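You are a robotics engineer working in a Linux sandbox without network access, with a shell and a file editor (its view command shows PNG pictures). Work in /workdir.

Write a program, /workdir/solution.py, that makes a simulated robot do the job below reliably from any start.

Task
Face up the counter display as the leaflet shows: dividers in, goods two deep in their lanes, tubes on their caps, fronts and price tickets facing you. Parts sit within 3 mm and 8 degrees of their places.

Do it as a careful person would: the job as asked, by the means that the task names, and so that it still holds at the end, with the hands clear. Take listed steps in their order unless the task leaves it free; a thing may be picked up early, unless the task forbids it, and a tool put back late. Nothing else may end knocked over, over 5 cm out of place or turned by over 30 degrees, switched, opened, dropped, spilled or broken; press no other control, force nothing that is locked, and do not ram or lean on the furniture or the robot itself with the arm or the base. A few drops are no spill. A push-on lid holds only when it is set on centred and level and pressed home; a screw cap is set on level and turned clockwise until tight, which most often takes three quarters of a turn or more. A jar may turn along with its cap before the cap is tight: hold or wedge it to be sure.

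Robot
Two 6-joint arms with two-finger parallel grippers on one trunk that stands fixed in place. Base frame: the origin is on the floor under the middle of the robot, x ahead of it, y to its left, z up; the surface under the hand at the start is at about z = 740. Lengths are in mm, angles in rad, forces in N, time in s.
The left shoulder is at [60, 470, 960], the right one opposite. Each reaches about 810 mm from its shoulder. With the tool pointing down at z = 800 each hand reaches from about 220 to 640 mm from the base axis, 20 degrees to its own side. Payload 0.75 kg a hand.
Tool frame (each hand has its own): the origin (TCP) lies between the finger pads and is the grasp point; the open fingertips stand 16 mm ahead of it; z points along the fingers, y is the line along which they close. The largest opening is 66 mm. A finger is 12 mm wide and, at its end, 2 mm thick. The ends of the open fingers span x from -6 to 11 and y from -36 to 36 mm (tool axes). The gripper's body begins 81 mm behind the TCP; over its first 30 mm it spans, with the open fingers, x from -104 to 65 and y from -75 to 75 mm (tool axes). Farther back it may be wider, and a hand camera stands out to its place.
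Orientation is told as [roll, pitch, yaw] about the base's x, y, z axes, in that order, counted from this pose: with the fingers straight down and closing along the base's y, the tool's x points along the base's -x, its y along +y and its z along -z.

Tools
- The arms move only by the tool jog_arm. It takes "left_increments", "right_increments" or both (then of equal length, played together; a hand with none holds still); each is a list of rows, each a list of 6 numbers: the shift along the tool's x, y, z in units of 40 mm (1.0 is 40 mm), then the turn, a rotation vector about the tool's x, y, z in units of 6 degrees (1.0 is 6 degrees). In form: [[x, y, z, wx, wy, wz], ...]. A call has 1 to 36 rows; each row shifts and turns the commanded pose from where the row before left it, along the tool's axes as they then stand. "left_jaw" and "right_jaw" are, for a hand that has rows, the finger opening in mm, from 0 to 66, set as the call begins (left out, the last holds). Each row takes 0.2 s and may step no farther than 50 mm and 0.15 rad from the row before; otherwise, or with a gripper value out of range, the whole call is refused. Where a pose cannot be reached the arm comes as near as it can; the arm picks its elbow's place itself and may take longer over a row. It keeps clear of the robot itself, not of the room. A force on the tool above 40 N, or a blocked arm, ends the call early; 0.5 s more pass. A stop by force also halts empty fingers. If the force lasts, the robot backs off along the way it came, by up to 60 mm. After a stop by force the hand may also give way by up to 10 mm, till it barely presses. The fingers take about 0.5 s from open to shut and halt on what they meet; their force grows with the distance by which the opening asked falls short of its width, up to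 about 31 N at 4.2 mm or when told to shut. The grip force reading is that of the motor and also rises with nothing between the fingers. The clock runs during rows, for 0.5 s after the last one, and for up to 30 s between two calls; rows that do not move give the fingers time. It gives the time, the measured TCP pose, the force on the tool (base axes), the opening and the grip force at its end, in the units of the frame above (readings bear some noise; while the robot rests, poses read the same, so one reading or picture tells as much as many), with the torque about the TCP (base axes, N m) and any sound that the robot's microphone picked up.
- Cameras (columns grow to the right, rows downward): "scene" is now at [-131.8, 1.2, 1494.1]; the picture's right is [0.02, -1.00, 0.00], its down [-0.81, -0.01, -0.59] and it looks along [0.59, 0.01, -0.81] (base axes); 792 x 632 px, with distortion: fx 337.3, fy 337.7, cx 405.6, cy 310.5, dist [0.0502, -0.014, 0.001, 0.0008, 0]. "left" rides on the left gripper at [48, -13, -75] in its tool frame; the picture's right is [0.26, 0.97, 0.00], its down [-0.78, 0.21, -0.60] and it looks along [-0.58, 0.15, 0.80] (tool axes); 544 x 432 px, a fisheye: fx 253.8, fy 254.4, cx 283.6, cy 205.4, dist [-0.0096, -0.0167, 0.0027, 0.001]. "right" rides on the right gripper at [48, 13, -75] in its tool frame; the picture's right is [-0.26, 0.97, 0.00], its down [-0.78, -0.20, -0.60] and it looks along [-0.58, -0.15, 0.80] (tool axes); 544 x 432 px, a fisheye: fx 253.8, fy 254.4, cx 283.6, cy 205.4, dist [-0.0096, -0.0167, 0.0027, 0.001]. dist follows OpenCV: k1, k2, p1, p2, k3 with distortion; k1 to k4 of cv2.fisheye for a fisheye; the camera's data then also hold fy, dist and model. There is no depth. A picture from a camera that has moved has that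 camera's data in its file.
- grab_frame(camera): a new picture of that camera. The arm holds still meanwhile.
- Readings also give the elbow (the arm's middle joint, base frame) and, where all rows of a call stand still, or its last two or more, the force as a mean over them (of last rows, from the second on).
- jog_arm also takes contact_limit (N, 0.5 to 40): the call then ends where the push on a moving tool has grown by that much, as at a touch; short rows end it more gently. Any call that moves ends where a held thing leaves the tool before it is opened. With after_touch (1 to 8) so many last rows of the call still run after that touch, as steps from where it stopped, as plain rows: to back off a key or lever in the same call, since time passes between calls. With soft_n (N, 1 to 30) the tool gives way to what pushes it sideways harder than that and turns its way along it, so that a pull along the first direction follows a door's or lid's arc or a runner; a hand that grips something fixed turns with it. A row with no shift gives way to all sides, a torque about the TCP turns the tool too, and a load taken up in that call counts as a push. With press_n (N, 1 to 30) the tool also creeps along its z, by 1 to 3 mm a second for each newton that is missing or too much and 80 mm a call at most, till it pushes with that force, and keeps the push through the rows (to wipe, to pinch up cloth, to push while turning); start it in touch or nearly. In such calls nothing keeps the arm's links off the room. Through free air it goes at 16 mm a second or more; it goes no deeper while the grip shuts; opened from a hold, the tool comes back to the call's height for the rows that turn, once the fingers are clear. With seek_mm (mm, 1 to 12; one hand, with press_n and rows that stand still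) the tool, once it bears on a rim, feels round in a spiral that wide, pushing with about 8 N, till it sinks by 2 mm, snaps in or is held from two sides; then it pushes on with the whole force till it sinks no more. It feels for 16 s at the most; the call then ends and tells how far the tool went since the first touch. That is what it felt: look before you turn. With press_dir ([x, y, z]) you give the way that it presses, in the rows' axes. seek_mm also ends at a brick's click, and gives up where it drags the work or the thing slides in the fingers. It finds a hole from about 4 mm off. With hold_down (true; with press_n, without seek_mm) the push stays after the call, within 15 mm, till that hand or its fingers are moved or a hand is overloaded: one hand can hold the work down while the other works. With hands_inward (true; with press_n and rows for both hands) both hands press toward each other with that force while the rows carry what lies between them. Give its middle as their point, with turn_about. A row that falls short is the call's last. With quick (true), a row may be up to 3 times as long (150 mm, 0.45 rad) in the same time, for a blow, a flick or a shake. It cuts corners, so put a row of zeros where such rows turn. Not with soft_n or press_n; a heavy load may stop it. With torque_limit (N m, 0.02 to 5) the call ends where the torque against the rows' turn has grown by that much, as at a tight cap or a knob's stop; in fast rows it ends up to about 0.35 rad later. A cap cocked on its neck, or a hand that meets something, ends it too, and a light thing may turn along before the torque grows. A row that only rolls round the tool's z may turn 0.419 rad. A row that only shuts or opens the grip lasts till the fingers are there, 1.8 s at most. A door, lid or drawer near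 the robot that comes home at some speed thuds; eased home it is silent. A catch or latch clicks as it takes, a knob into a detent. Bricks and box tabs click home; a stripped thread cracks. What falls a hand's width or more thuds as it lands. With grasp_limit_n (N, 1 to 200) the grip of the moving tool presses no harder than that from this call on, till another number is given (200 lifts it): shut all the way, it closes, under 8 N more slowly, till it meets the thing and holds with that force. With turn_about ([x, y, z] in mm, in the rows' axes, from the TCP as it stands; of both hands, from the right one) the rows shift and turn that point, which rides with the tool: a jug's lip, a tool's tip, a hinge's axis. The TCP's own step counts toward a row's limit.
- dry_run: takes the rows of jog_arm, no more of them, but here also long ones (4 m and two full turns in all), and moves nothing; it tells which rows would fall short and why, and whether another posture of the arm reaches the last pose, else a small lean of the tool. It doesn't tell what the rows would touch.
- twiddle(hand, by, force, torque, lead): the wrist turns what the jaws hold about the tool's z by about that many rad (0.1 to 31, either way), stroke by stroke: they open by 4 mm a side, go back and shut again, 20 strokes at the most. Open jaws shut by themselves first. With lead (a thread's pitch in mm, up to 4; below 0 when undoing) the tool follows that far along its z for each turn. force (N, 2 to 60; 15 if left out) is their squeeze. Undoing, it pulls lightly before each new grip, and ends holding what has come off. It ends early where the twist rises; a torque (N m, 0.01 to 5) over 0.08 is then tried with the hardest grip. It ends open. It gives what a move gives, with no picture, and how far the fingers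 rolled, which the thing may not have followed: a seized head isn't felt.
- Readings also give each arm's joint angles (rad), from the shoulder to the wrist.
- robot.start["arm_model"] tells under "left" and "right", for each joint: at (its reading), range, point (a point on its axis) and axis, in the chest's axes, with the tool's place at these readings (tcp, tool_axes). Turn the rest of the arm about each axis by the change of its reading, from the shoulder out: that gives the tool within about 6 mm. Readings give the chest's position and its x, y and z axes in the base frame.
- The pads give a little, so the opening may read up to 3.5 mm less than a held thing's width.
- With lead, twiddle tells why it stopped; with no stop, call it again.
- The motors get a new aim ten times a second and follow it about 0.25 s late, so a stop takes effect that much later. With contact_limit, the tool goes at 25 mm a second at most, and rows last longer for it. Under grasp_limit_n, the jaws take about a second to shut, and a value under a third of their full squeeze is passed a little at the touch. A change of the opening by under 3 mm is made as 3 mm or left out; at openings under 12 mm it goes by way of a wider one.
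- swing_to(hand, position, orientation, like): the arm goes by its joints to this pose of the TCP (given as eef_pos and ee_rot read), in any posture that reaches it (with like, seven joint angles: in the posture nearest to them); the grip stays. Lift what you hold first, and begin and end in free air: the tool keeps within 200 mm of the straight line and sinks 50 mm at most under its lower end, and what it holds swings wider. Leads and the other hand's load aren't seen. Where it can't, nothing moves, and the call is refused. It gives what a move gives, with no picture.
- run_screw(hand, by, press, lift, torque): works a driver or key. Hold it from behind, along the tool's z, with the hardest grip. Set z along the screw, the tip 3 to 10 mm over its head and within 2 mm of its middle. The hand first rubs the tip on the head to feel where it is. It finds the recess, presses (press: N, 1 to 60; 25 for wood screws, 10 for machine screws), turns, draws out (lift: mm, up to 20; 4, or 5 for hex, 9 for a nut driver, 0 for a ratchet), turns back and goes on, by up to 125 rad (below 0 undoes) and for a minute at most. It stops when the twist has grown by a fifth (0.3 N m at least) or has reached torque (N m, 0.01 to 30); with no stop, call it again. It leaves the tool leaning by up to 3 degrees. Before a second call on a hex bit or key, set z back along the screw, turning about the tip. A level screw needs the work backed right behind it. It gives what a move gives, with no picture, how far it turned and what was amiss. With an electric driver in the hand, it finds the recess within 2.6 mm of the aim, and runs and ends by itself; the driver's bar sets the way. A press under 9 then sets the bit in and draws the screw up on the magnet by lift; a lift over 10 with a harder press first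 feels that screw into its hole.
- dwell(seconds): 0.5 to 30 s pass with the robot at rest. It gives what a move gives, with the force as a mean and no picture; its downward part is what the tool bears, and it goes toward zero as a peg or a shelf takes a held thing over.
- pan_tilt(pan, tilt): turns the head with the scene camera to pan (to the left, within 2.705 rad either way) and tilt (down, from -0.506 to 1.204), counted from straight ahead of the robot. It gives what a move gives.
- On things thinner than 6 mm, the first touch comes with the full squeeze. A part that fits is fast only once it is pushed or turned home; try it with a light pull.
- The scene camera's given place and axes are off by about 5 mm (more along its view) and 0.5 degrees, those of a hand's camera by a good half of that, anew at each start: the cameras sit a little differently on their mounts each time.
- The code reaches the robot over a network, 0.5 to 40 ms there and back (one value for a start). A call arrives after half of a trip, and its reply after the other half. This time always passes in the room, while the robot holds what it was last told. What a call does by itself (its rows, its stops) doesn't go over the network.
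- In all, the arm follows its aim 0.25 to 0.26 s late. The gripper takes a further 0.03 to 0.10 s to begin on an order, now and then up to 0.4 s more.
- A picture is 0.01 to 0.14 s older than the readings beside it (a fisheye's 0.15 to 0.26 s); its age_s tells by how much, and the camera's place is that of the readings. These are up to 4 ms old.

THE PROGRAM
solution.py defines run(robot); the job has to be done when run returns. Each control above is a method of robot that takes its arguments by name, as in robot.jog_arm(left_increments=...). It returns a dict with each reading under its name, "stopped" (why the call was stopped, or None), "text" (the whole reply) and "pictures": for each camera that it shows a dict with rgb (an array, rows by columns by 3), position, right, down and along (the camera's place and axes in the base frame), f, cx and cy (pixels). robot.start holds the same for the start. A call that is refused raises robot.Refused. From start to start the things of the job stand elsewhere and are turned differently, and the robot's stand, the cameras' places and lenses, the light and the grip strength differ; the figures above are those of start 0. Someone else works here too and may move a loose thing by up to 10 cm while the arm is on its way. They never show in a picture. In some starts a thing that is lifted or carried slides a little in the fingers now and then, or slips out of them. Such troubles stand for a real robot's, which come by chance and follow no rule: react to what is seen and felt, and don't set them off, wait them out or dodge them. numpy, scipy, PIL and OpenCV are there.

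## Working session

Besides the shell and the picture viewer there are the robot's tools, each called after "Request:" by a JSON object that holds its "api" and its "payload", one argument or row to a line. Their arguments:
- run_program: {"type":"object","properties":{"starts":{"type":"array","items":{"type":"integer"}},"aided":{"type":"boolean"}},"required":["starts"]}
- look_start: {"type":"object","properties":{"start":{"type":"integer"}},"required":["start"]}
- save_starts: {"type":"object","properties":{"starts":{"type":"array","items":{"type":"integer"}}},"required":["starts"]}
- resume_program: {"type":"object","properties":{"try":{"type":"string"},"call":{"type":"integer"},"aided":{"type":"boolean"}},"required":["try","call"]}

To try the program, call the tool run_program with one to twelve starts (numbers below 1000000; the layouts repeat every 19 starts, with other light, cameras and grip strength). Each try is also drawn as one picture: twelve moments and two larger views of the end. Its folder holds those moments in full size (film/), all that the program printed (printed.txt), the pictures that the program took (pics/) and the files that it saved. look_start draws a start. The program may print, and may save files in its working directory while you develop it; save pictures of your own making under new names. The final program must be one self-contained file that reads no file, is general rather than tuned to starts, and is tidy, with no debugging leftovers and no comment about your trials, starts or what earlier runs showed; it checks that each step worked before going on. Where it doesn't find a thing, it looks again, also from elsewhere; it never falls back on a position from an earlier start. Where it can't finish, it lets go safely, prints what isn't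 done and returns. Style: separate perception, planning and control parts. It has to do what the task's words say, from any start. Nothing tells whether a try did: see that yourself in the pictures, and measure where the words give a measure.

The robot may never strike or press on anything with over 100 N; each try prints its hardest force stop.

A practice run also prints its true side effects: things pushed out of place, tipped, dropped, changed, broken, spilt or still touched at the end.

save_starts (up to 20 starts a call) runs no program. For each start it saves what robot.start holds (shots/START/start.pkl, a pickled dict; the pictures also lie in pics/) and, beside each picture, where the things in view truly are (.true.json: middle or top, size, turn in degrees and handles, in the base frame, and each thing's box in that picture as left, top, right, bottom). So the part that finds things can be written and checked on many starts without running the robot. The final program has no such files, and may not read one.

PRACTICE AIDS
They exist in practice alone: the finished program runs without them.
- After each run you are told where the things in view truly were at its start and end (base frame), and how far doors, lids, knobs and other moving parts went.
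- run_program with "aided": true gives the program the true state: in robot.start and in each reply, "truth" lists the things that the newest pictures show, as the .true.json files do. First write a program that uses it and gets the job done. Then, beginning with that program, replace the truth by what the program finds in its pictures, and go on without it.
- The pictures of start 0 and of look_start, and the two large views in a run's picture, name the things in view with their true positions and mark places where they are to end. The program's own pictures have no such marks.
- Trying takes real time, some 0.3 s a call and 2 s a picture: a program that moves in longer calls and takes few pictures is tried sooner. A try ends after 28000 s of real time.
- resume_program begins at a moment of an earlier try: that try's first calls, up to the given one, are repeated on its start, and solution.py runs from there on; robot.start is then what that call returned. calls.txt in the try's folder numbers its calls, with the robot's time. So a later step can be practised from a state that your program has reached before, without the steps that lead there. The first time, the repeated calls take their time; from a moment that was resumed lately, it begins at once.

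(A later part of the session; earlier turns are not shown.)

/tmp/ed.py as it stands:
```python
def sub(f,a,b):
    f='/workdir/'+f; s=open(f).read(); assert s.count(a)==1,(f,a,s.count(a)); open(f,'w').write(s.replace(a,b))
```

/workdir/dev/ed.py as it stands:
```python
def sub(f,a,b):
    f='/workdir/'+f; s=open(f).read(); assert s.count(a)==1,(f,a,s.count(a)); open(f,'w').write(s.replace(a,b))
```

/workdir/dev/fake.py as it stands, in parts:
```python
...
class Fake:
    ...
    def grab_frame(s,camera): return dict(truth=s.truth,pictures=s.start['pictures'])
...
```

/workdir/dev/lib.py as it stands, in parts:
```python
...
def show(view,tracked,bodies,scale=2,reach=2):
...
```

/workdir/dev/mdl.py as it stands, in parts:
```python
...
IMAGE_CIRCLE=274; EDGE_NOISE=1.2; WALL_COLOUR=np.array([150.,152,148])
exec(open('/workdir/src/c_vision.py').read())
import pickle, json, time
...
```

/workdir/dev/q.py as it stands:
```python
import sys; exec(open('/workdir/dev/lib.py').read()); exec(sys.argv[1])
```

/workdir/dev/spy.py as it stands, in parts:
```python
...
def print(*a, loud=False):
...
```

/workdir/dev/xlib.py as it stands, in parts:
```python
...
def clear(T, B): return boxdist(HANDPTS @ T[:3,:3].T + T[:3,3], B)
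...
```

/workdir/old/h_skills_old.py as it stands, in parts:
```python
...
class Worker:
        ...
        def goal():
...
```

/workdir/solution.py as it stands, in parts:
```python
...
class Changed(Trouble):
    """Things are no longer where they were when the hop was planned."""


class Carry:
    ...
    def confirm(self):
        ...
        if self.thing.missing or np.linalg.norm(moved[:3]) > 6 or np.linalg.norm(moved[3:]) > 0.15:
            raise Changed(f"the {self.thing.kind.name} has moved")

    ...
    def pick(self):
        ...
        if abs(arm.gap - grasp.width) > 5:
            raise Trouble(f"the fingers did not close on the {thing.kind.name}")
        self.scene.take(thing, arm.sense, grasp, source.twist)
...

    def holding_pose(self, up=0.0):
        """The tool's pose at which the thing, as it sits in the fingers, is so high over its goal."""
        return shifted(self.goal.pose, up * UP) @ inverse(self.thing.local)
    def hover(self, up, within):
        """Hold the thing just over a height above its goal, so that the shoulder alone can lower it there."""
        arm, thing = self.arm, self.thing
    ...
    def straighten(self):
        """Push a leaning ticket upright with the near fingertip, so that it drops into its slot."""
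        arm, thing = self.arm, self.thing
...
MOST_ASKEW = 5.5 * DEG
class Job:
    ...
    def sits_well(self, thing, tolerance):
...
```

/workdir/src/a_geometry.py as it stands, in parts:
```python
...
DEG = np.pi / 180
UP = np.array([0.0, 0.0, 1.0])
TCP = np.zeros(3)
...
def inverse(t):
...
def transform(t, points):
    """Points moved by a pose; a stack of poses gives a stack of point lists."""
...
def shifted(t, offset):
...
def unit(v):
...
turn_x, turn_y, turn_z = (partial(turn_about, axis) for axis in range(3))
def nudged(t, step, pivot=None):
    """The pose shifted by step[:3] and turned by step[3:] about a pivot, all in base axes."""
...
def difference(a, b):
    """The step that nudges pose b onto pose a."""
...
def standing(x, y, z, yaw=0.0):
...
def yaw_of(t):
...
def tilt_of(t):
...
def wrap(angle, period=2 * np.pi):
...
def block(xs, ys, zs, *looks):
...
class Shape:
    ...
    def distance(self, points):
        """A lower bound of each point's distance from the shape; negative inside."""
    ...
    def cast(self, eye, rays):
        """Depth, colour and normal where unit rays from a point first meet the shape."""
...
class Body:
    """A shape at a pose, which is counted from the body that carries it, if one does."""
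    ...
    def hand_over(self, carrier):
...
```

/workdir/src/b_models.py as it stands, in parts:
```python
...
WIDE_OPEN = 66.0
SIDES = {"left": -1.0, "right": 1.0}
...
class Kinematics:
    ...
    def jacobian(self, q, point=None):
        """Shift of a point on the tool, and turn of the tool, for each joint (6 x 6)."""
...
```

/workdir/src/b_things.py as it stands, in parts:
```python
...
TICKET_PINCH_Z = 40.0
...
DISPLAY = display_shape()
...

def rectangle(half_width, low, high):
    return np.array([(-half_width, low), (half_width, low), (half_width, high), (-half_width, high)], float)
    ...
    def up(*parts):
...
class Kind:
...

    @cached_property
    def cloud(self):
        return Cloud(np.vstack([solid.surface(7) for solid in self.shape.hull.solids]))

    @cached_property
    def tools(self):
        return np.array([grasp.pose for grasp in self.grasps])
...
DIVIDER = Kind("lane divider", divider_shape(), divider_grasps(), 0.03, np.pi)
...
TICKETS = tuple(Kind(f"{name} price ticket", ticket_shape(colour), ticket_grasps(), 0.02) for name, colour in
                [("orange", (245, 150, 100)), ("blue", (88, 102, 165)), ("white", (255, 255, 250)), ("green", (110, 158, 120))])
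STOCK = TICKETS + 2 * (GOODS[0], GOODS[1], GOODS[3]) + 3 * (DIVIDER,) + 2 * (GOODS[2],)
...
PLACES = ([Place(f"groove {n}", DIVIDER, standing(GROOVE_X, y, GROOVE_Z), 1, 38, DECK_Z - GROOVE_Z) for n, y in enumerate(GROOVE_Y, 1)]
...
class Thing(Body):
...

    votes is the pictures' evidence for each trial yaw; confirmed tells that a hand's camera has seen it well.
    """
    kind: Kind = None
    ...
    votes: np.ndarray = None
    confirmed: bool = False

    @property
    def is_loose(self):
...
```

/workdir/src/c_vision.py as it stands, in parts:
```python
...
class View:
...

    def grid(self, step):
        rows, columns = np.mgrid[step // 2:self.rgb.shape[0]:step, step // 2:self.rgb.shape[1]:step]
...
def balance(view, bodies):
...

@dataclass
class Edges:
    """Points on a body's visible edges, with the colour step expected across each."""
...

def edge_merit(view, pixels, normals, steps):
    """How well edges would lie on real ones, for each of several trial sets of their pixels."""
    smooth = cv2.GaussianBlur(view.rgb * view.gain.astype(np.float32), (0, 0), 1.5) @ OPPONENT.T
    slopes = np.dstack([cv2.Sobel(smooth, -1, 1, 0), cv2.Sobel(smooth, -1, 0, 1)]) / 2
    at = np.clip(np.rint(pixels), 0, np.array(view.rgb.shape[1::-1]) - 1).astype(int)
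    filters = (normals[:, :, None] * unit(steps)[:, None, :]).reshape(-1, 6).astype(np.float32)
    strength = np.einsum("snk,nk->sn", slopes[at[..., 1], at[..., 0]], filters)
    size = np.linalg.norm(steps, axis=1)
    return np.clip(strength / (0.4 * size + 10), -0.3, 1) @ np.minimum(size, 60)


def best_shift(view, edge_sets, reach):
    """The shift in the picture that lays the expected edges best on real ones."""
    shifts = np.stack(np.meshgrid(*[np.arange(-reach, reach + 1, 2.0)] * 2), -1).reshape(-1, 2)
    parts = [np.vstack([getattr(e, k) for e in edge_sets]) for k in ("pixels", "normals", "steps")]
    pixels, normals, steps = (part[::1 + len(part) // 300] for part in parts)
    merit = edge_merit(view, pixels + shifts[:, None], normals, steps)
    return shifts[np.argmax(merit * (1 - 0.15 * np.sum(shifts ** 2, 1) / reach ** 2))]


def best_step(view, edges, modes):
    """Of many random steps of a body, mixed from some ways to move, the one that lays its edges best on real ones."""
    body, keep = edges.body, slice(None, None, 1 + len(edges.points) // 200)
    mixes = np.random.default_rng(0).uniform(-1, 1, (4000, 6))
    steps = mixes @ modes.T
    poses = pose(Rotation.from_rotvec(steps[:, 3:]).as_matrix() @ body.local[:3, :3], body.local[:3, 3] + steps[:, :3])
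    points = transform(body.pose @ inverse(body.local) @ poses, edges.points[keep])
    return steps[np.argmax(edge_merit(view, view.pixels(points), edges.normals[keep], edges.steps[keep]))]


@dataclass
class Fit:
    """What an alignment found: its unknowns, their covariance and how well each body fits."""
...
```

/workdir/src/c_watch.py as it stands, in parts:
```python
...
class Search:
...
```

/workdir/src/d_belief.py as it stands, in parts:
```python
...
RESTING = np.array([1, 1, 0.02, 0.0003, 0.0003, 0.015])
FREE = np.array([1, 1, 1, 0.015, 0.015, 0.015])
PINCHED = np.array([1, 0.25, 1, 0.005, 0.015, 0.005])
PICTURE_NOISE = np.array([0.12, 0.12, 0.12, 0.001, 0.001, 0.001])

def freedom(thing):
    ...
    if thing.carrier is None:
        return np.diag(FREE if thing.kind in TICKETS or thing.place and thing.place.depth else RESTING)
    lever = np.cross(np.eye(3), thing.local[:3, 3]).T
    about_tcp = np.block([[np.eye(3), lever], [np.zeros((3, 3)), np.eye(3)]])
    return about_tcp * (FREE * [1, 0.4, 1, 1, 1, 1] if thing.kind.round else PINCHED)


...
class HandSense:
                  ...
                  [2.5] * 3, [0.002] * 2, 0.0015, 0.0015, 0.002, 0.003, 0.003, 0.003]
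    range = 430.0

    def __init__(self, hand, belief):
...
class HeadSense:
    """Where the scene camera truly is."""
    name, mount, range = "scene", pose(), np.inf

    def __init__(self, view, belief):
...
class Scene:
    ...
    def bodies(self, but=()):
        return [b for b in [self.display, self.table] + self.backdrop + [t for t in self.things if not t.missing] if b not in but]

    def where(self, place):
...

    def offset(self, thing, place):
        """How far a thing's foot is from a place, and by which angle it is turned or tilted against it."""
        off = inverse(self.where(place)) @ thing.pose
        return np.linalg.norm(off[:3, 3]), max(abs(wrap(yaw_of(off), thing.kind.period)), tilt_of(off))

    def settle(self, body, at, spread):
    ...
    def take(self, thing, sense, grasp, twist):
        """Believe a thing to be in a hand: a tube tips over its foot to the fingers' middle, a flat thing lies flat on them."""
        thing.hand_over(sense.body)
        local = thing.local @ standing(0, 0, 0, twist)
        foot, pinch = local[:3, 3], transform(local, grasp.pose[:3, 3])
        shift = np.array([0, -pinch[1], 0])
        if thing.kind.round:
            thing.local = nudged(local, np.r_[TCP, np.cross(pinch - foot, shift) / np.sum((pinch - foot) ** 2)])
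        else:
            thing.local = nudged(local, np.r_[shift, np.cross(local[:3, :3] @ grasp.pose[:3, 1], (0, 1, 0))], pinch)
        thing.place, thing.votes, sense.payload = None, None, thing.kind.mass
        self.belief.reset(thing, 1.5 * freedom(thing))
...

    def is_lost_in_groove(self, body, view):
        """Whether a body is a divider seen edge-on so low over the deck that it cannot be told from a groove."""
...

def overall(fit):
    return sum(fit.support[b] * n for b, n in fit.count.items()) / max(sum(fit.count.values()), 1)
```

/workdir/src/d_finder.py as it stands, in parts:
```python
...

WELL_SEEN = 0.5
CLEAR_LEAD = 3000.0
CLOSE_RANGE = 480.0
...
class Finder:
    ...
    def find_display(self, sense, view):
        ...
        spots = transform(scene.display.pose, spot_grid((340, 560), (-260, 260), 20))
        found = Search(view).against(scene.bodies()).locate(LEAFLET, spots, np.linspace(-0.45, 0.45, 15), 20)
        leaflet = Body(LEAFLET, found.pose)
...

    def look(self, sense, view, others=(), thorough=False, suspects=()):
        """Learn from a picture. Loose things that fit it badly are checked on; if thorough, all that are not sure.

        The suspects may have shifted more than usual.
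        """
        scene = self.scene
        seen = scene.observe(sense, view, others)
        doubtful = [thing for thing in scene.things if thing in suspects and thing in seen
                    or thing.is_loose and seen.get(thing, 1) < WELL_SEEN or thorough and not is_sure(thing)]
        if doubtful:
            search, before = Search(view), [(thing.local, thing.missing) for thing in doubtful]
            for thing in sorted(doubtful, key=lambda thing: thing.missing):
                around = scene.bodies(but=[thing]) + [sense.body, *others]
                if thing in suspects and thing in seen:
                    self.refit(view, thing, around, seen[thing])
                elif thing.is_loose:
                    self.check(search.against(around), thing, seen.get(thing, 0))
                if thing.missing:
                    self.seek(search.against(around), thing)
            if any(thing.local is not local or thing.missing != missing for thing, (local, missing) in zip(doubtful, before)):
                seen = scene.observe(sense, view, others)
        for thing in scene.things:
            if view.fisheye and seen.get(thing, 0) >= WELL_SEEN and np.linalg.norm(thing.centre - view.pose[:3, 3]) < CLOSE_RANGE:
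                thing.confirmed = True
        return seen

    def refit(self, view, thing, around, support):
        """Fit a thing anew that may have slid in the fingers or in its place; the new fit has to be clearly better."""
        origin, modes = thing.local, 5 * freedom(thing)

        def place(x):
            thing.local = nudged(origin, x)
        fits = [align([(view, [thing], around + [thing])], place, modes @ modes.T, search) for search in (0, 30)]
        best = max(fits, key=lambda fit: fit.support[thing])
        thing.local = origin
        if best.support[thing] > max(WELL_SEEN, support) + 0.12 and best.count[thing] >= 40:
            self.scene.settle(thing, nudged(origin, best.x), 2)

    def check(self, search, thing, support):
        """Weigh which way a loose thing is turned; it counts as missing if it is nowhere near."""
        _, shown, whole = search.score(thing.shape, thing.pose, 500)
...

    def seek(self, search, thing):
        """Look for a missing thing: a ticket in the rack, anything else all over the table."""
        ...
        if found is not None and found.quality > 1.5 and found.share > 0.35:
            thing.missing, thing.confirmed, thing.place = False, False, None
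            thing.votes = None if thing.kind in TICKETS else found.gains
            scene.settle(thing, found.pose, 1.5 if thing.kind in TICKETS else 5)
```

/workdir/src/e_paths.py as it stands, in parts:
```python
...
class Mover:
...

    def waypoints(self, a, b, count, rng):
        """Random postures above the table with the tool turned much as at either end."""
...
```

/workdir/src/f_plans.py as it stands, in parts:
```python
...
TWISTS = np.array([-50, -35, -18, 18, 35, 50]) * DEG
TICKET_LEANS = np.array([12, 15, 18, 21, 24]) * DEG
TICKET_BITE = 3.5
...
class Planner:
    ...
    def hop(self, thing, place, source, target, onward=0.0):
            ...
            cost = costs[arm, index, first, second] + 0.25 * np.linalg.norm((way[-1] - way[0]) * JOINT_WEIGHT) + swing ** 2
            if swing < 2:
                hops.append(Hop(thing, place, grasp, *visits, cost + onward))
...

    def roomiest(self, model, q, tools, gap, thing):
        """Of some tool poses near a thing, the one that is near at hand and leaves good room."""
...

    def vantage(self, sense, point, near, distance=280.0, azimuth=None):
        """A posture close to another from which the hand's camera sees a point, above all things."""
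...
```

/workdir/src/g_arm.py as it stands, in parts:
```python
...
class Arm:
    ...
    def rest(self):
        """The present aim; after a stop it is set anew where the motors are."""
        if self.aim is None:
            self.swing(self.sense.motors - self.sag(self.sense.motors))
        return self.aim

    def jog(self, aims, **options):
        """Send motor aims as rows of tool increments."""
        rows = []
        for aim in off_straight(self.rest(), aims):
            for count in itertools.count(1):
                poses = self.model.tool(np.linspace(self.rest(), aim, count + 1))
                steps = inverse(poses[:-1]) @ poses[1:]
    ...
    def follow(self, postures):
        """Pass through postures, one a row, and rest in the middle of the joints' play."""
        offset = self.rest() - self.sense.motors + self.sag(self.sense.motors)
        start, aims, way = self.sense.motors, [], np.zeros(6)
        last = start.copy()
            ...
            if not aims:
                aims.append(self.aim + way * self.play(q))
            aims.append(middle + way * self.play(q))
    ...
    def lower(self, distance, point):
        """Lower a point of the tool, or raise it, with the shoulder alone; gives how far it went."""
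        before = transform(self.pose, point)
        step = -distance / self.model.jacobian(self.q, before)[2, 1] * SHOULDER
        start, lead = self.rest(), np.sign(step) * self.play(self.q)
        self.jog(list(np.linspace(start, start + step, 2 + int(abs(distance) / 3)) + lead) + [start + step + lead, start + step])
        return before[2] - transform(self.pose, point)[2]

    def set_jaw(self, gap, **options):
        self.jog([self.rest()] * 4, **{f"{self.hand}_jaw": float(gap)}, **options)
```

```bash
cd /workdir && cp -r src old/src_017 && python - <<'EOF'
exec(open('dev/ed.py').read())
# vision: coarse-to-fine random search
s=open('src/c_vision.py').read()
a=s.index('def edge_merit'); b=s.index('@dataclass\nclass Fit')
new='''def edge_merit(view, pixels, normals, steps):
    """How well edges would lie on real ones, for each of several trial sets of their pixels."""
    at = np.clip(np.rint(pixels), 0, np.array(view.rgb.shape[1::-1]) - 1).astype(int)
    filters = ((normals[:, :, None] * (unit(steps) @ OPPONENT * view.gain)[:, None, :]).reshape(-1, 6)).astype(np.float32)
    strength = np.einsum("snk,nk->sn", view.gradients[at[..., 1], at[..., 0]], filters)
    size = np.linalg.norm(steps, axis=1)
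    return np.clip(strength / (0.4 * size + 10), -0.3, 1) @ np.minimum(size, 60)


def best_shift(view, edge_sets, reach):
    """The shift in the picture that lays the expected edges best on real ones."""
    shifts = np.stack(np.meshgrid(*[np.arange(-reach, reach + 1, 2.0)] * 2), -1).reshape(-1, 2)
    parts = [np.vstack([getattr(e, k) for e in edge_sets]) for k in ("pixels", "normals", "steps")]
    pixels, normals, steps = (part[::1 + len(part) // 300] for part in parts)
    merit = edge_merit(view, pixels + shifts[:, None], normals, steps)
    return shifts[np.argmax(merit * (1 - 0.15 * np.sum(shifts ** 2, 1) / reach ** 2))]


def best_step(view, edges, modes):
    """The mix of some ways to move a body that lays its edges best on real ones, found by ever finer random trials."""
    body, keep, rng = edges.body, slice(None, None, 1 + len(edges.points) // 200), np.random.default_rng(0)
    mixes = rng.uniform(-1, 1, (2500, 6))
    for spread in (0.12, 0.04, 0.0):
        steps = mixes @ modes.T
        poses = pose(Rotation.from_rotvec(steps[:, 3:]).as_matrix() @ body.local[:3, :3], body.local[:3, 3] + steps[:, :3])
        points = transform(body.pose @ inverse(body.local) @ poses, edges.points[keep])
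        best = np.argsort(-edge_merit(view, view.pixels(points), edges.normals[keep], edges.steps[keep]))[:20]
        mixes = rng.normal(mixes[best, None], spread, (20, 30, 6)).reshape(-1, 6)
    return steps[best[0]]


'''
open('src/c_vision.py','w').write(s[:a]+new+s[b:])
sub('src/c_vision.py','''    def grid(self, step):''','''    @cached_property
    def gradients(self):
        smooth = cv2.GaussianBlur(self.rgb, (0, 0), 1.5)
        return np.dstack([cv2.Sobel(smooth, -1, 1, 0), cv2.Sobel(smooth, -1, 0, 1)]) / 2

    def grid(self, step):''')

# things
sub('src/b_things.py','''    votes is the pictures' evidence for each trial yaw; confirmed tells that a hand's camera has seen it well.
    """''','''    A missing thing keeps the pose at which it was last seen. votes is the pictures' evidence for each trial yaw;
    confirmed tells that a hand's camera has seen it well; looks counts the pictures taken to make sure of it.
    """''')
sub('src/b_things.py','''    confirmed: bool = False
''','''    confirmed: bool = False
    looks: int = 0
''')

# belief
f='src/d_belief.py'
sub(f,'''FREE = np.array''','''LEANING = np.array([1, 1, 0.02, 0.0003, 0.015, 0.015])
FREE = np.array''')
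sub(f,'''        return np.diag(FREE if thing.kind in TICKETS or thing.place and thing.place.depth else RESTING)
    lever = np.cross(np.eye(3), thing.local[:3, 3]).T
    about_tcp = np.block([[np.eye(3), lever], [np.zeros((3, 3)), np.eye(3)]])
    return about_tcp * (FREE * [1, 0.4, 1, 1, 1, 1] if thing.kind.round else PINCHED)
''','''        return np.diag(FREE if thing.place and thing.place.depth else LEANING if thing.kind in TICKETS else RESTING)
    lever = np.cross(np.eye(3), thing.local[:3, 3]).T
    return np.block([[np.eye(3), lever], [np.zeros((3, 3)), np.eye(3)]]) * PINCHED
''')
sub(f,'''    range = 430.0
''','''    range, learns = 430.0, True
''')
sub(f,'''    """Where the scene camera truly is."""
    name, mount, range = "scene", pose(), np.inf
''','''    """Where the scene camera truly is. Once it no longer learns, its pictures only tell whether things are still there."""
    name, mount, range, learns = "scene", pose(), np.inf, True
''')
sub(f,'''        return [b for b in [self.display, self.table] + self.backdrop + [t for t in self.things if not t.missing] if b not in but]
''','''        """All that has to be kept clear of."""
        return [body for body in [self.display, self.table] + self.backdrop + self.things if body not in but]

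    def present(self, but=()):
        """All that pictures should show."""
        return self.bodies([*but] + [thing for thing in self.things if thing.missing])
''')
sub(f,'''        """Believe a thing to be in a hand: a tube tips over its foot to the fingers' middle, a flat thing lies flat on them."""
        thing.hand_over(sense.body)
        local = thing.local @ standing(0, 0, 0, twist)
        foot, pinch = local[:3, 3], transform(local, grasp.pose[:3, 3])
        shift = np.array([0, -pinch[1], 0])
        if thing.kind.round:
            thing.local = nudged(local, np.r_[TCP, np.cross(pinch - foot, shift) / np.sum((pinch - foot) ** 2)])
        else:
            thing.local = nudged(local, np.r_[shift, np.cross(local[:3, :3] @ grasp.pose[:3, 1], (0, 1, 0))], pinch)
''','''        """Believe a thing to be in a hand: shifted to the fingers' middle and, unless it is round, lying flat on them."""
        thing.hand_over(sense.body)
        local = thing.local @ standing(0, 0, 0, twist)
        pinch = transform(local, grasp.pose[:3, 3])
        swivel = np.zeros(3) if thing.kind.round else np.cross(local[:3, :3] @ grasp.pose[:3, 1], (0, 1, 0))
        thing.local = nudged(local, np.r_[0, -pinch[1], 0, swivel], pinch)
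''')
s=open(f).read()
a=s.index('    def is_lost_in_groove'); b=s.index('def overall')
new='''    def can_track(self, body, view):
        """A held tube is too near the camera; a divider edge-on and low over the deck cannot be told from a groove."""
        if body is self.display or body.kind is not DIVIDER:
            return body.carrier is None or not body.kind.round
        return (abs(transform(inverse(body.pose), view.pose[:3, 3])[1]) > 60 or body.pose[2, 3] < self.table.pose[2, 3] + 10
                or DISPLAY.hull.distance(transform(inverse(self.display.pose), body.pose[:3, 3])) > 30)

    def observe(self, sense, view, others=()):
        """Learn from a picture. Gives for each body that should show clearly how well it does."""
        sense.age()
        view.pose = sense.body.pose @ sense.mount
        bodies = self.present() + [sense.body, *others]
        balance(view, bodies)
        near = [b for b in [self.display] + [thing for thing in self.things if sense.learns or thing.is_loose]
                if b in bodies and np.linalg.norm(b.centre - view.pose[:3, 3]) < sense.range + b.shape.radius]
        tracked = [b for b in near if self.can_track(b, view) and len(expected_edges(view, b, bodies).points) >= 10]
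        for body in tracked:
            if body is not self.display:
                self.belief.loosen(body, 0.15 * freedom(body))
        seen = {}
        while tracked:
            tries = [self.fit(sense, view, tracked, bodies, 0)]
            if overall(tries[0][2]) < 0.6:
                tries.append(self.fit(sense, view, tracked, bodies, 40))
            projection, covariance, fit = max(tries, key=lambda result: overall(result[2]))
            seen.update({b: fit.support[b] for b in tracked if fit.count[b] >= 20})
            if not sense.learns:
                break
            if min(fit.support.values()) >= FAIRLY_SEEN:
                self.belief.absorb(projection, covariance, fit)
                break
            tracked = [b for b in tracked if fit.support[b] >= FAIRLY_SEEN]
        view.pose = sense.body.pose @ sense.mount
        return seen


'''
open(f,'w').write(s[:a]+new+s[b:])
sub(f,'''PICTURE_NOISE =''','''BARELY_SEEN, FAIRLY_SEEN, WELL_SEEN = 0.28, 0.38, 0.5
PICTURE_NOISE =''')

# finder
f='src/d_finder.py'
sub(f,'WELL_SEEN = 0.5\n','')
s=open(f).read().replace('scene.bodies(','scene.present(')
a=s.index('    def look(self'); b=s.index('    def seek(self')
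new='''    def look(self, sense, view, others=(), thorough=False, suspects=()):
        """Learn from a picture. Loose things that fit it badly are checked on; if thorough, all that are not sure.

        The suspects may have shifted more than usual.
        """
        scene = self.scene
        seen = scene.observe(sense, view, others)
        doubtful = [thing for thing in scene.things if thing in suspects and thing in seen
                    or thing.is_loose and seen.get(thing, 1) < WELL_SEEN or thorough and not is_sure(thing)]
        if doubtful:
            search, before = Search(view), [(thing.local, thing.missing) for thing in doubtful]
            for thing in sorted(doubtful, key=lambda thing: thing.missing):
                around = scene.present(but=[thing]) + [sense.body, *others]
                support = self.refit(view, thing, around) if thing in suspects and thing in seen else seen.get(thing)
                if thing.is_loose and (thorough or support < WELL_SEEN):
                    self.check(search.against(around), thing, support)
                if thing.missing:
                    self.seek(search.against(around), thing)
            if any(thing.local is not local or thing.missing != missing for thing, (local, missing) in zip(doubtful, before)):
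                seen = scene.observe(sense, view, others)
        for thing in scene.things:
            if view.fisheye and seen.get(thing, 0) >= WELL_SEEN and np.linalg.norm(thing.centre - view.pose[:3, 3]) < CLOSE_RANGE:
                thing.confirmed = True
        return seen

    def refit(self, view, thing, around):
        """Fit a thing anew, up to a centimetre off; it is believed there if that is clearly better. Gives its support."""
        origin, modes, bodies = thing.local, freedom(thing), around + [thing]
        starts, fits = (origin, nudged(origin, best_step(view, expected_edges(view, thing, bodies), 12 * modes))), []
        for start in starts:
            def place(x):
                thing.local = nudged(start, x)
            fits.append((align([(view, [thing], bodies)], place, 4 * modes @ modes.T).support[thing], thing.local))
        (usual, _), (support, found) = fits
        thing.local = origin
        if support < max(usual + (0.1 if thing.carrier else 0.03), WELL_SEEN - 0.05):
            return usual
        self.scene.settle(thing, found, 2)
        return support

    def check(self, search, thing, support):
        """Weigh which way a loose thing is turned and whether it was moved. support: how well its edges fit, if any show."""
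        gain, shown, whole = search.score(thing.shape, thing.pose, 2500)
        if shown < 0.45 * whole or search.view.fisheye and np.linalg.norm(thing.centre - search.view.pose[:3, 3]) > 1.3 * CLOSE_RANGE:
            return
        span = 24 if support is None or support < WELL_SEEN else 4
        found = search.locate(thing.shape, thing.pose[:3, 3] + spot_grid((-span, span), (-span, span), 8), trial_yaws(thing.kind), 8)
        if span > 4 and found.gains.max() > max(gain + CLEAR_LEAD, 0.5 * shown):
            thing.votes, thing.confirmed = found.gains, False
            self.scene.settle(thing, found.pose, 5)
        elif gain < 0.5 * shown and (not thing.confirmed if support is None else support < BARELY_SEEN):
            thing.missing, thing.looks = True, 0
        elif thing.votes is not None:
            thing.votes = thing.votes + found.gains
            best = found.poses[np.argmax(thing.votes)]
            if abs(wrap(yaw_of(best) - yaw_of(thing.pose), thing.kind.period)) > 0.4:
                self.scene.settle(thing, best, 5)

'''
s=s[:a]+new+s[b:]
open(f,'w').write(s)
sub(f,'''            thing.missing, thing.confirmed, thing.place = False, False, None
''','''            thing.missing, thing.confirmed, thing.place, thing.looks = False, False, None, 0
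''')

# plans
f='src/f_plans.py'
sub(f,'''            if swing < 2:''','''            if swing < 2 and not (place and abs(visits[0].twist) > SURE_TWIST):''')
sub(f,'''TICKET_LEANS =''','''SURE_TWIST = 20 * DEG
TICKET_LEANS =''')
s=open(f).read()
a=s.index('    def roomiest'); b=s.index('    def vantage')
s=s[:a]+s[b:]
open(f,'w').write(s)
sub('src/e_paths.py','''    def waypoints(self''','''    def roomiest(self, q, tools):
        """Of some tool poses, the one to which a short straight line leads with good room; None if there is none."""
        options = []
        for tool in tools:
            line = self.arm.line(q, tool)
            if line is not None:
                room = self.clearance(line)
                options.append((min(room.min(), 9) + room.mean() / 4 - 3 * np.abs(line[-1] - q).max(), tool))
        return max(options, key=lambda option: option[0], default=(0, None))[1]

    def waypoints(self''')

# arm
f='src/g_arm.py'
sub(f,'''        if self.aim is None:
            self.swing(self.sense.motors - self.sag(self.sense.motors))
        return self.aim
''','''        if self.aim is None:
            with suppress(Trouble):
                self.swing(self.sense.motors - self.sag(self.sense.motors))
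        return self.sense.motors if self.aim is None else self.aim

    def strain(self):
        """How far the tool is held above the height at which its aim would leave it in free air."""
        motors = self.sense.motors
        return (self.model.tool(motors) - self.model.tool(self.rest() + self.sag(motors)))[2, 3]
''')
sub(f,'''        rows = []
        for aim in off_straight(self.rest(), aims):
''','''        rows, self.aim = [], self.rest()
        for aim in off_straight(self.aim, aims):
''')
sub(f,'''np.linspace(self.rest(), aim, count + 1)''','''np.linspace(self.aim, aim, count + 1)''')
sub(f,'''        offset = self.rest() - self.sense.motors + self.sag(self.sense.motors)
''','''        rest = self.rest()
        offset = rest - self.sense.motors + self.sag(self.sense.motors)
''')
sub(f,'''aims.append(self.aim + way * self.play(q))''','''aims.append(rest + way * self.play(q))''')
sub(f,'''        """Lower a point of the tool, or raise it, with the shoulder alone; gives how far it went."""
        before = transform(self.pose, point)
        step = -distance / self.model.jacobian(self.q, before)[2, 1] * SHOULDER
''','''        """Lower a point of the tool, or raise it, with the shoulder alone."""
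        step = -distance / self.model.jacobian(self.q, transform(self.pose, point))[2, 1] * SHOULDER
''')
sub(f,'''        return before[2] - transform(self.pose, point)[2]
''','')
sub(f,'''    def set_jaw(self, gap, **options):
        self.jog([self.rest()] * 4, **{f"{self.hand}_jaw": float(gap)}, **options)
''','''    def set_jaw(self, gap):
        self.jog([self.rest()] * 4, **{f"{self.hand}_jaw": float(gap)})
''')
EOF
cat > src/h_rig.py <<'EOF'


# ======================================================================
# Control: travelling and looking
# ======================================================================

PARK = np.array([-0.6, -0.6, 1.9, 0.0, 1.5, 0.0])
HEAD_POSES = ((0.0, 0.9), (0.25, 0.8), (-0.25, 0.8), (0.0, 1.05))
SEARCH_POINTS = ((290, 120), (290, -120), (110, 300), (110, -300), (-60, 150), (-60, -150), (330, 350), (330, -350),
                 (20, 480), (20, -480), (160, 0))
LOOKS_AROUND = 4


class Rig:
    """Both arms and all cameras: takes the arms through free air and keeps the scene up to date."""

    def __init__(self, robot):
        self.robot, self.rng = robot, np.random.default_rng(0)
        self.scene = Scene()
        self.finder, self.planner = Finder(self.scene), Planner(self.scene, self.rng)
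        self.arms = {hand: Arm(robot, HandSense(hand, self.scene.belief)) for hand in SIDES}
        self.head = None
        self.search_points = itertools.cycle(SEARCH_POINTS)
        for hand, arm in self.arms.items():
            arm.sense.find_mount(robot.start["pictures"][hand], arm.reading)

    def mover(self, arm, but=()):
        held = [thing for thing in self.scene.things if thing.carrier is arm.sense.body]
        load = (held[0].kind.cloud, held[0].local) if held else ()
        return Mover(arm.model, self.scene.bodies(but=[*held, *but]), arm.gap, *load)

    def route(self, arm, goal):
        """A free way to a posture; it passes above all things if both its ends are that high."""
        mover = self.mover(arm)
        high = replace(mover, bodies=mover.bodies + [Body(ANY_THING, self.scene.table.pose)])
        for option in ([high] if high.clearance(np.array([arm.q, goal])).min() > 15 else []) + [mover]:
            route = option.route(arm.q, goal, self.rng)
            if route is not None:
                return route
        raise Trouble(f"the {arm.hand} arm finds no free way")

    def go(self, arm, q):
        """Travel to a posture, with the other arm out of the way."""
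        for other in self.arms.values():
            if other is not arm:
                self.park(other)
        self.travel(arm, q)

    def park(self, *arms):
        for arm in arms or self.arms.values():
            if np.abs(arm.q - PARK).max() > 0.15:
                self.travel(arm, PARK)

    def travel(self, arm, q):
        for _ in range(3):
            with suppress(FellShort):
                return arm.travel(self.route(arm, q))
        raise Trouble(f"the {arm.hand} arm does not get there")

    def withdraw(self, arm):
        """Draw a hand back or up from among the things, along the roomiest straight line."""
        back = -arm.pose[:3, 2]
        tools = [shifted(arm.pose, length * unit(way)) for length in (90, 45) for way in (back, 2 * back + UP, back + 2 * UP, UP)]
        tool = self.mover(arm).roomiest(arm.q, tools)
        if tool is not None:
            with suppress(Trouble):
                arm.slide(tool)

    def picture(self, camera):
        return View(self.robot.grab_frame(camera=camera)["pictures"][camera])

    def look(self, sense, **options):
        """Learn from a new picture; gives for each body that should show how well it does."""
        arms = [arm.model.body(arm.q) for arm in self.arms.values() if arm.sense is not sense]
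        return self.finder.look(sense, self.picture(sense.name), arms, **options)

    def inspect(self, point, distance=280.0, azimuth=None, suspects=()):
        """Look at a point from above all things, with the hand that gets there most easily."""
        for arm in sorted(self.arms.values(), key=lambda arm: np.linalg.norm(arm.pose[:2, 3] - point[:2])):
            q = self.planner.vantage(arm.sense, point, arm.q, distance, azimuth)
            if q is not None:
                with suppress(Trouble):
                    self.go(arm, q)
                    return self.look(arm.sense, thorough=True, suspects=suspects)
        return {}

    def survey(self):
        """Find the display, let each hand learn its errors there, and take stock of the table."""
        self.park()
        for pan, tilt in HEAD_POSES:
            self.robot.pan_tilt(pan=pan, tilt=tilt)
            view = self.picture("scene")
            self.head = HeadSense(view, self.scene.belief)
            if self.finder.find_display(self.head, view):
                break
        else:
            raise Trouble("the display is not to be seen")
        for arm in self.arms.values():
            q = self.planner.vantage(arm.sense, transform(self.scene.display.pose, (100, 0, 30)), arm.q, 330)
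            if q is not None:
                self.go(arm, q)
                self.look(arm.sense)
        self.finder.look(self.head, view, thorough=True)
        self.head.learns = False

    def find_all(self):
        """Look from one place after another until every thing is found, and which way it faces is clear."""
        for _ in range(len(STOCK) * LOOKS_AROUND):
            unsure = [thing for thing in self.scene.things if thing.place is None and not is_sure(thing)
                      and thing.looks < LOOKS_AROUND + thing.missing * len(SEARCH_POINTS)]
            if not unsure:
                break
            thing = min(unsure, key=lambda thing: (
                thing.missing, min(np.linalg.norm(thing.centre - arm.pose[:3, 3]) for arm in self.arms.values())))
            count, thing.looks = thing.looks, thing.looks + 1
            if not thing.missing:
                self.inspect(thing.centre, 280, yaw_of(thing.pose) + np.pi * count if 0 < count < 3 else None, [thing])
            elif count == 0:
                self.park()
                self.look(self.head, thorough=True)
            elif count < LOOKS_AROUND and thing.pose[2, 3] > 0:
                self.inspect(thing.centre, 330, (count - 2) * 1.2)
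            else:
                self.inspect(transform(self.scene.display.pose, (*next(self.search_points), 60)), 330)
EOF
cat > src/i_carry.py <<'EOF'


# ======================================================================
# Control: picking and placing
# ======================================================================

APPROACH, HOVER, FIRM = 16.0, 3.5, 3.0
MOST_SLIDE = 11.0
EMPTY_GAP = 1.0
PUSH_GAP, PUSH_HEIGHT = 16.0, 43.0


class Changed(Trouble):
    """Things are no longer where they were when the hop was planned."""


class Carry:
    """One hop, carried out. Whatever happens, it ends with the hand empty and drawn back.

    visit is the end of the hop that is being worked on, goal is where the thing is to be let go, and
    slack is the arm's strain in free air just above there.
    """

    def __init__(self, rig, hop):
        self.rig, self.scene, self.hop = rig, rig.scene, hop
        self.arm, self.thing = rig.arms[hop.source.arm.hand], hop.thing
        self.visit, self.goal, self.slack = hop.source, None, 0.0
        self.missing = [thing.missing for thing in self.scene.things]

    @property
    def holds(self):
        return self.thing.carrier is not None and self.arm.gap > EMPTY_GAP

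    @property
    def foot(self):
        return self.thing.local[:3, 3]

    def run(self):
        place = self.thing.place
        try:
            self.pick()
            hop = self.rig.planner.onward(self.hop, self.arm.q)
            if hop is None:
                self.visit = self.hop.target
                raise Trouble(f"there is nowhere to put the {self.thing.kind.name}")
            self.put(hop.target, hop.place)
        except Trouble:
            self.rig.planner.shunned.append(self.visit)
            self.back_out(place)
            raise

    def back_out(self, place):
        """Put the thing back where it was taken or, if that fails or it has slipped out, let it go."""
        arm, thing, source = self.arm, self.thing, self.hop.source
        if self.holds:
            with suppress(Trouble):
                return self.put(replace(source, pose=source.pose @ standing(0, 0, 0, source.twist)), place)
        if thing.carrier is not None:
            near = [visit.pose for visit in (source, self.visit) if np.linalg.norm(visit.pose[:2, 3] - thing.pose[:2, 3]) < 30]
            ground = near[0][2, 3] if near else self.scene.table.pose[2, 3]
            self.scene.leave(thing, arm.sense, standing(*thing.pose[:2, 3], ground, yaw_of(thing.pose)), None)
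            thing.confirmed = False
        if EMPTY_GAP < arm.gap < self.hop.grasp.gap - 3:
            with suppress(Trouble):
                arm.set_jaw(self.hop.grasp.gap)
        self.rig.withdraw(arm)

    def look(self, suspicious=False):
        return self.rig.look(self.arm.sense, suspects=[self.thing] * suspicious).get(self.thing)

    def confirm(self):
        """Look whether the thing still stands where the hop begins, and nothing has come into the way or gone astray."""
        self.look(True)
        moved = difference(self.thing.pose, self.visit.pose)
        if self.thing.missing or np.linalg.norm(moved[:3]) > 8 or np.linalg.norm(moved[3:]) > 0.17:
            raise Changed(f"the {self.thing.kind.name} has moved")
        if any(thing.missing and not missing for thing, missing in zip(self.scene.things, self.missing)):
            raise Changed("something has been moved")
        if self.rig.mover(self.arm, but=[self.thing]).clearance(self.arm.model.line(self.arm.q, self.grasp_pose())).min() < 1:
            raise Changed(f"something is in the way to the {self.thing.kind.name}")

    def grasp_pose(self, back=0.0):
        return self.thing.pose @ standing(0, 0, 0, self.hop.source.twist) @ self.hop.grasp.pose @ pose(None, (0, 0, -back))

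    def pick(self):
        arm, thing, grasp, source = self.arm, self.thing, self.hop.grasp, self.hop.source
        gap = WIDE_OPEN if source.twist else grasp.gap
        if arm.gap > gap + 2:
            arm.set_jaw(gap)
        self.rig.go(arm, source.postures[OUTSIDE])
        if arm.gap < gap - 2:
            arm.set_jaw(gap)
        self.rig.look(self.rig.head)
        self.confirm()
        arm.slide(self.grasp_pose(36))
        self.confirm()
        arm.trim(self.grasp_pose(36), TCP, 2.0, tries=3)
        arm.slide(self.grasp_pose())
        arm.trim(self.grasp_pose(), TCP, 1.3, tries=3)
        arm.set_jaw(0)
        if arm.gap < EMPTY_GAP or abs(arm.gap - grasp.width) > 5:
            thing.place, thing.confirmed, thing.looks = None, False, 0
            arm.set_jaw(gap)
            raise Trouble(f"the fingers did not close on the {thing.kind.name}")
        self.scene.take(thing, arm.sense, grasp, source.twist)
        arm.slide(*stations(arm.pose, source.lift)[[ABOVE, GATE]])
        if not thing.kind.round:
            self.look(True)

    def holding_pose(self, up=0.0):
        """The tool's pose at which the thing, as it sits in the fingers, is so high over its goal."""
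        return shifted(self.goal.pose, up * UP) @ inverse(self.thing.local)

    def height(self):
        return self.thing.pose[2, 3] - self.goal.pose[2, 3]

    def pressure(self):
        """By how many mm the arm's aim lies below what the thing rests on."""
        return self.arm.strain() - self.slack

    def touch_down(self):
        """Lower the thing with the shoulder until it rests on something."""
        for _ in range(5):
            if self.pressure() > FIRM:
                return
            self.arm.lower(max(self.height(), 1) + FIRM + 1, self.foot)
        raise Trouble(f"the {self.thing.kind.name} meets no ground")

    def hover(self, up):
        """Hold the thing just over a height above its goal, so that the shoulder alone can lower it there."""
        arm = self.arm
        for _ in range(4):
            if self.pressure() > FIRM:
                arm.lower(self.height() - up - HOVER - self.pressure(), self.foot)
            arm.trim(self.holding_pose(up), self.foot, 0.7, HOVER)
            self.look()
            if np.linalg.norm(arm.miss(self.holding_pose(up), self.foot, HOVER)[0]) < 1:
                break

    def set_down(self, exactly):
        """Stand the thing on its goal. The first touch tells how far it has slid in the fingers."""
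        arm, thing = self.arm, self.thing
        arm.slide(self.holding_pose(HOVER), step=4)
        self.touch_down()
        if not exactly:
            return
        if self.height() > MOST_SLIDE:
            raise Trouble(f"the {thing.kind.name} comes to rest too high")
        thing.local = inverse(arm.pose) @ shifted(thing.pose, -self.height() * UP)
        for _ in range(3):
            self.hover(0)
            self.touch_down()
            if np.linalg.norm(thing.pose[:2, 3] - self.goal.pose[:2, 3]) < 1.2:
                break

    def insert(self, depth):
        """Lower the thing so deep into a groove or slot."""
        arm, thing = self.arm, self.thing
        for _ in range(4):
            self.hover(depth)
            arm.lower(self.height() - depth + 3, self.foot)
            arm.slide(self.goal.pose @ pose(None, -2.5 * UP) @ inverse(thing.local), step=2.5)
            self.look()
            if self.height() < min(2, depth / 3):
                return
            if self.pressure() < FIRM:
                arm.slide(self.holding_pose(depth + HOVER), step=2.5)
        raise Trouble(f"the {thing.kind.name} does not go in")

    def put(self, visit, place):
        arm, thing = self.arm, self.thing
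        self.visit, self.goal = visit, Body(thing.shape, visit.pose)
        self.goal.hand_over(self.scene.display)
        depth = sunk_depth(self.goal.local[:3, 3])
        self.rig.go(arm, visit.postures[GATE])
        self.look(True)
        try:
            arm.slide(self.holding_pose(visit.lift), self.holding_pose(depth + APPROACH))
            self.slack = arm.strain()
            self.look(True)
            if depth:
                self.insert(depth)
            else:
                self.set_down(place is not None)
        except Trouble:
            if self.holds:
                arm.slide(*stations(self.holding_pose(), visit.lift)[[ABOVE, GATE]])
            raise
        if depth:
            rest = thing.pose if thing.kind in TICKETS else self.goal.pose
        else:
            rest = standing(*thing.pose[:2, 3], self.goal.pose[2, 3], yaw_of(thing.pose))
        self.scene.leave(thing, arm.sense, rest, place)
        if place and thing.kind in TICKETS:
            arm.set_jaw(PUSH_GAP)
            self.straighten()
        else:
            arm.set_jaw(self.hop.grasp.gap)
        for _ in range(2):
            arm.slide(arm.pose @ pose(None, (0, 0, -STANDOFF / 2)))
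            self.look(True)

    def straighten(self):
        """Push a leaning ticket upright with the near fingertip, so that it drops into its slot."""
        arm, thing = self.arm, self.thing
        leans = np.arange(15, 36, 3) * DEG
        for beyond in (0.0, 1.5, 3.0):
            seat = self.scene.where(thing.place)
            tools = (seat @ pose(turn_y(-leans), (beyond - 3, 0, PUSH_HEIGHT))
                     @ pose(None, (PUSH_GAP / 2, 0, -TICKET_PINCH_Z)) @ self.hop.grasp.pose)
            tool = self.rig.mover(arm, but=[thing]).roomiest(arm.q, tools)
            if tool is None:
                raise Trouble(f"the {thing.kind.name} cannot be pushed upright")
            arm.slide(tool, step=3)
            self.scene.settle(thing, seat, 2)
            support = self.look(True)
            if (support is None or support > WELL_SEEN) and self.scene.sits_well(thing):
                break
EOF
cat > src/j_job.py <<'EOF'


# ======================================================================
# The job
# ======================================================================

STEPS = sorted({place.step for place in PLACES})
MOST_HOPS = 70
TOLERANCES = (1.6, 1.8, 2.1, 2.4, 2.7)


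class Job:
    """The leaflet's steps, one after another. astray lists the things that have to be set into their places anew."""

    def __init__(self, robot):
        self.rig = Rig(robot)
        self.scene, self.planner = self.rig.scene, self.rig.planner
        self.astray, self.attempts, self.hops = [], [], 0

    def empty_places(self, step):
        return [place for place in PLACES if place.step <= step and all(thing.place is not place for thing in self.scene.things)]

    def open_jobs(self, step):
        """Pairs of a thing and a place, for the earliest step with empty places."""
        empty = self.empty_places(step)
        return [(thing, place) for place in empty if place.step == empty[0].step
                for thing in self.scene.things if thing.kind is place.kind and thing.place is None and not thing.missing]

    def next_hop(self, step):
        while self.astray:
            thing = self.astray[0]
            hop = thing.place and self.planner.next_hop([(thing, thing.place)])
            if not hop or hop.thing is thing:
                self.astray.pop(0)
            if hop:
                return hop
        jobs = self.open_jobs(step)
        return self.planner.next_hop(jobs) if jobs else None

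    def judge(self, thing, tolerance):
        """Mark a placed thing that sits badly, unless it has been set there many times."""
        if (thing.place and thing not in self.astray and self.attempts.count(thing.place) <= len(TOLERANCES)
                and not self.scene.sits_well(thing, tolerance)):
            self.astray.append(thing)

    def fill(self, step):
        """Carry things until the places of a step are filled, or no way is found."""
        while self.hops < MOST_HOPS:
            self.rig.find_all()
            hop = self.next_hop(step)
            if hop is None:
                break
            self.hops += 1
            try:
                Carry(self.rig, hop).run()
            except Trouble as trouble:
                print(f"Trying anew, for {trouble}.")
            if hop.thing.place:
                self.judge(hop.thing, TOLERANCES[min(self.attempts.count(hop.thing.place), len(TOLERANCES) - 1)])
                self.attempts.append(hop.thing.place)

    def check(self, step):
        """Look at the display from two sides; tells whether all that belongs there by now sits well."""
        placed = [thing for thing in self.scene.things if thing.place]
        middle = transform(self.scene.display.pose, (140, 0, 60))
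        looks = [self.rig.inspect(middle, 300, azimuth) for azimuth in (-0.7, 0.7)]
        for thing in placed:
            if max((seen[thing] for seen in looks if thing in seen), default=1) < BARELY_SEEN and thing.place.step == step:
                thing.place, thing.confirmed, thing.looks = None, False, 0
            self.judge(thing, TOLERANCES[-1])
        return not self.astray and not self.empty_places(step)

    def work(self):
        self.rig.survey()
        for step in STEPS:
            for _ in range(3):
                self.fill(step)
                if self.check(step):
                    break
                for thing in self.scene.things:
                    thing.looks = 0
            if self.empty_places(step):
                return

    def report(self):
        faults = [f"{place.name} has no {place.kind.name}" for place in self.empty_places(STEPS[-1])]
        faults += [f"the {thing.kind.name} in {thing.place.name} is out of line"
                   for thing in self.scene.things if thing.place and not self.scene.sits_well(thing)]
        print("Not done: " + "; ".join(faults) + "." if faults else "The display is faced up.")


def run(robot):
    job = Job(robot)
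    for part in (job.work, job.rig.park):
        try:
            part()
        except Trouble as trouble:
            print(f"Giving up, for {trouble}.")
    job.report()
EOF
python - <<'EOF'
exec(open('/workdir/dev/ed.py').read())
sub('src/d_belief.py','''    def offset(self, thing, place):
        """How far a thing's foot is from a place, and by which angle it is turned or tilted against it."""
        off = inverse(self.where(place)) @ thing.pose
        return np.linalg.norm(off[:3, 3]), max(abs(wrap(yaw_of(off), thing.kind.period)), tilt_of(off))
''','''    def sits_well(self, thing, tolerance=3.0):
        """Whether a placed thing is within so many mm of its place and square to it. A groove or slot holds it in line."""
        off = inverse(self.where(thing.place)) @ thing.pose
        if max(abs(wrap(yaw_of(off), thing.kind.period)), tilt_of(off)) > MOST_ASKEW:
            return False
        return off[2, 3] < 2.5 if thing.place.depth else np.linalg.norm(off[:2, 3]) < tolerance
''')
sub('src/d_belief.py','PICTURE_NOISE =','MOST_ASKEW = 6 * DEG\nPICTURE_NOISE =')
sub('src/d_belief.py','''thing.place, thing.votes, sense.payload = None, None, thing.kind.mass''','''thing.place, thing.votes, thing.looks, sense.payload = None, None, 0, thing.kind.mass''')
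sub('src/b_things.py','''def rectangle(''','''def sunk_depth(point):
    """How deep a point of the display's frame lies under the top of the deck or the rack."""
    depth = DISPLAY.hull.cast(point + 40 * UP, -UP[None])[0][0]
    return 40 - depth if depth < 38 else 0.0


def rectangle(''')
EOF
cd dev; python q.py "
for p in [(168,0,20),(81.5,40,26.5),(0,42.5,4),(136.8,120,30),(193.7,40,30),(-60,0,0),(178,220,0),(81.5,40,18)]: print(p,sunk_depth(np.array(p,float)))"
```

```text
(168, 0, 20) 10.0
(81.5, 40, 26.5) 3.5
(0, 42.5, 4) 12.0
(136.8, 120, 30) 0.0
(193.7, 40, 30) 0.0
(-60, 0, 0) 0.0
(178, 220, 0) 0.0
(81.5, 40, 18) 12.0
```

```bash
cd /workdir && python - <<'EOF'
exec(open('dev/ed.py').read())
f='src/i_carry.py'
s=open(f).read()
s=s.replace('''class Changed(Trouble):
    """Things are no longer where they were when the hop was planned."""


''','').replace('raise Changed','raise Trouble').replace('APPROACH, HOVER, FIRM = 16.0','APPROACH, HOVER, FIRM = 12.0')
open(f,'w').write(s)
sub(f,'''        if self.rig.mover(self.arm, but=[self.thing]).clearance(self.arm.model.line(self.arm.q, self.grasp_pose())).min() < 1:
''','''        line = self.arm.model.line(self.arm.q, self.grasp_pose())
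        if line is None or self.rig.mover(self.arm, but=[self.thing]).clearance(line).min() < 1:
''')
sub(f,'''        """Put the thing back where it was taken or, if that fails or it has slipped out, let it go."""''','''        """Put the thing back where it was taken or, failing that, down where it is. If it has slipped out, note where."""''')
sub(f,'''        if thing.carrier is not None:
            near =''','''        with suppress(Trouble):
            self.slack = arm.strain()
            while self.holds and self.pressure() < FIRM and thing.pose[2, 3] > self.scene.table.pose[2, 3] - 10:
                arm.slide(shifted(arm.pose, -12 * UP))
        if thing.carrier is not None:
            near =''')
f='src/d_finder.py'
sub(f,'''        if span > 4 and found.gains.max() > max(gain + CLEAR_LEAD, 0.5 * shown):''','''        moved = np.linalg.norm(difference(found.pose, thing.pose) * [1, 1, 1, 0, 0, 25]) > 10
        if span > 4 and (moved or not thing.confirmed) and found.gains.max() > max(gain + CLEAR_LEAD, 0.5 * shown):''')
sub(f,'''                    self.check(search.against(around), thing, support)
''','''                    self.check(search.against(around), thing, support)
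                elif thing in suspects and thing.place is thing.carrier is None and support is not None and support < BARELY_SEEN:
                    thing.missing, thing.looks = True, 0
''')
EOF
ls runs/017_start2 runs/017_start2/film | head -40; head -c 600 runs/017_start2/printed.txt; cd dev; python q.py "
L=load('/workdir/runs/017_start2'); print(L['start']['truth'][:2]); print([ (t['name'],t['centre']) for t in L['start']['truth'] if t['name'] not in KINDS])"
```

```text
runs/017_start2:
calls.txt
film
film.png
log.pkl
pics
printed.txt
solution.py
spy.txt

runs/017_start2/film:
00_0s.png
01_36s.png
02_80s.png
03_119s.png
04_171s.png
05_245s.png
06_383s.png
07_538s.png
08_706s.png
09_830s.png
10_977s.png
11_1130s.png
Not done: no way is found to go on
END calls 563 t 1130 real 1190 cpu 234
[{'name': 'lane divider', 'centre': [436.0, 228.0, 767.0], 'size': [16.0, 110.0, 55.0], 'yaw': -149.0, 'tilt': 0, 'foot_top_z': [740.0, 795.0]}, {'name': 'lane divider', 'centre': [401.0, -83.0, 767.0], 'size': [16.0, 110.0, 55.0], 'yaw': -160.0, 'tilt': 0, 'foot_top_z': [740.0, 795.0]}]
[]
```

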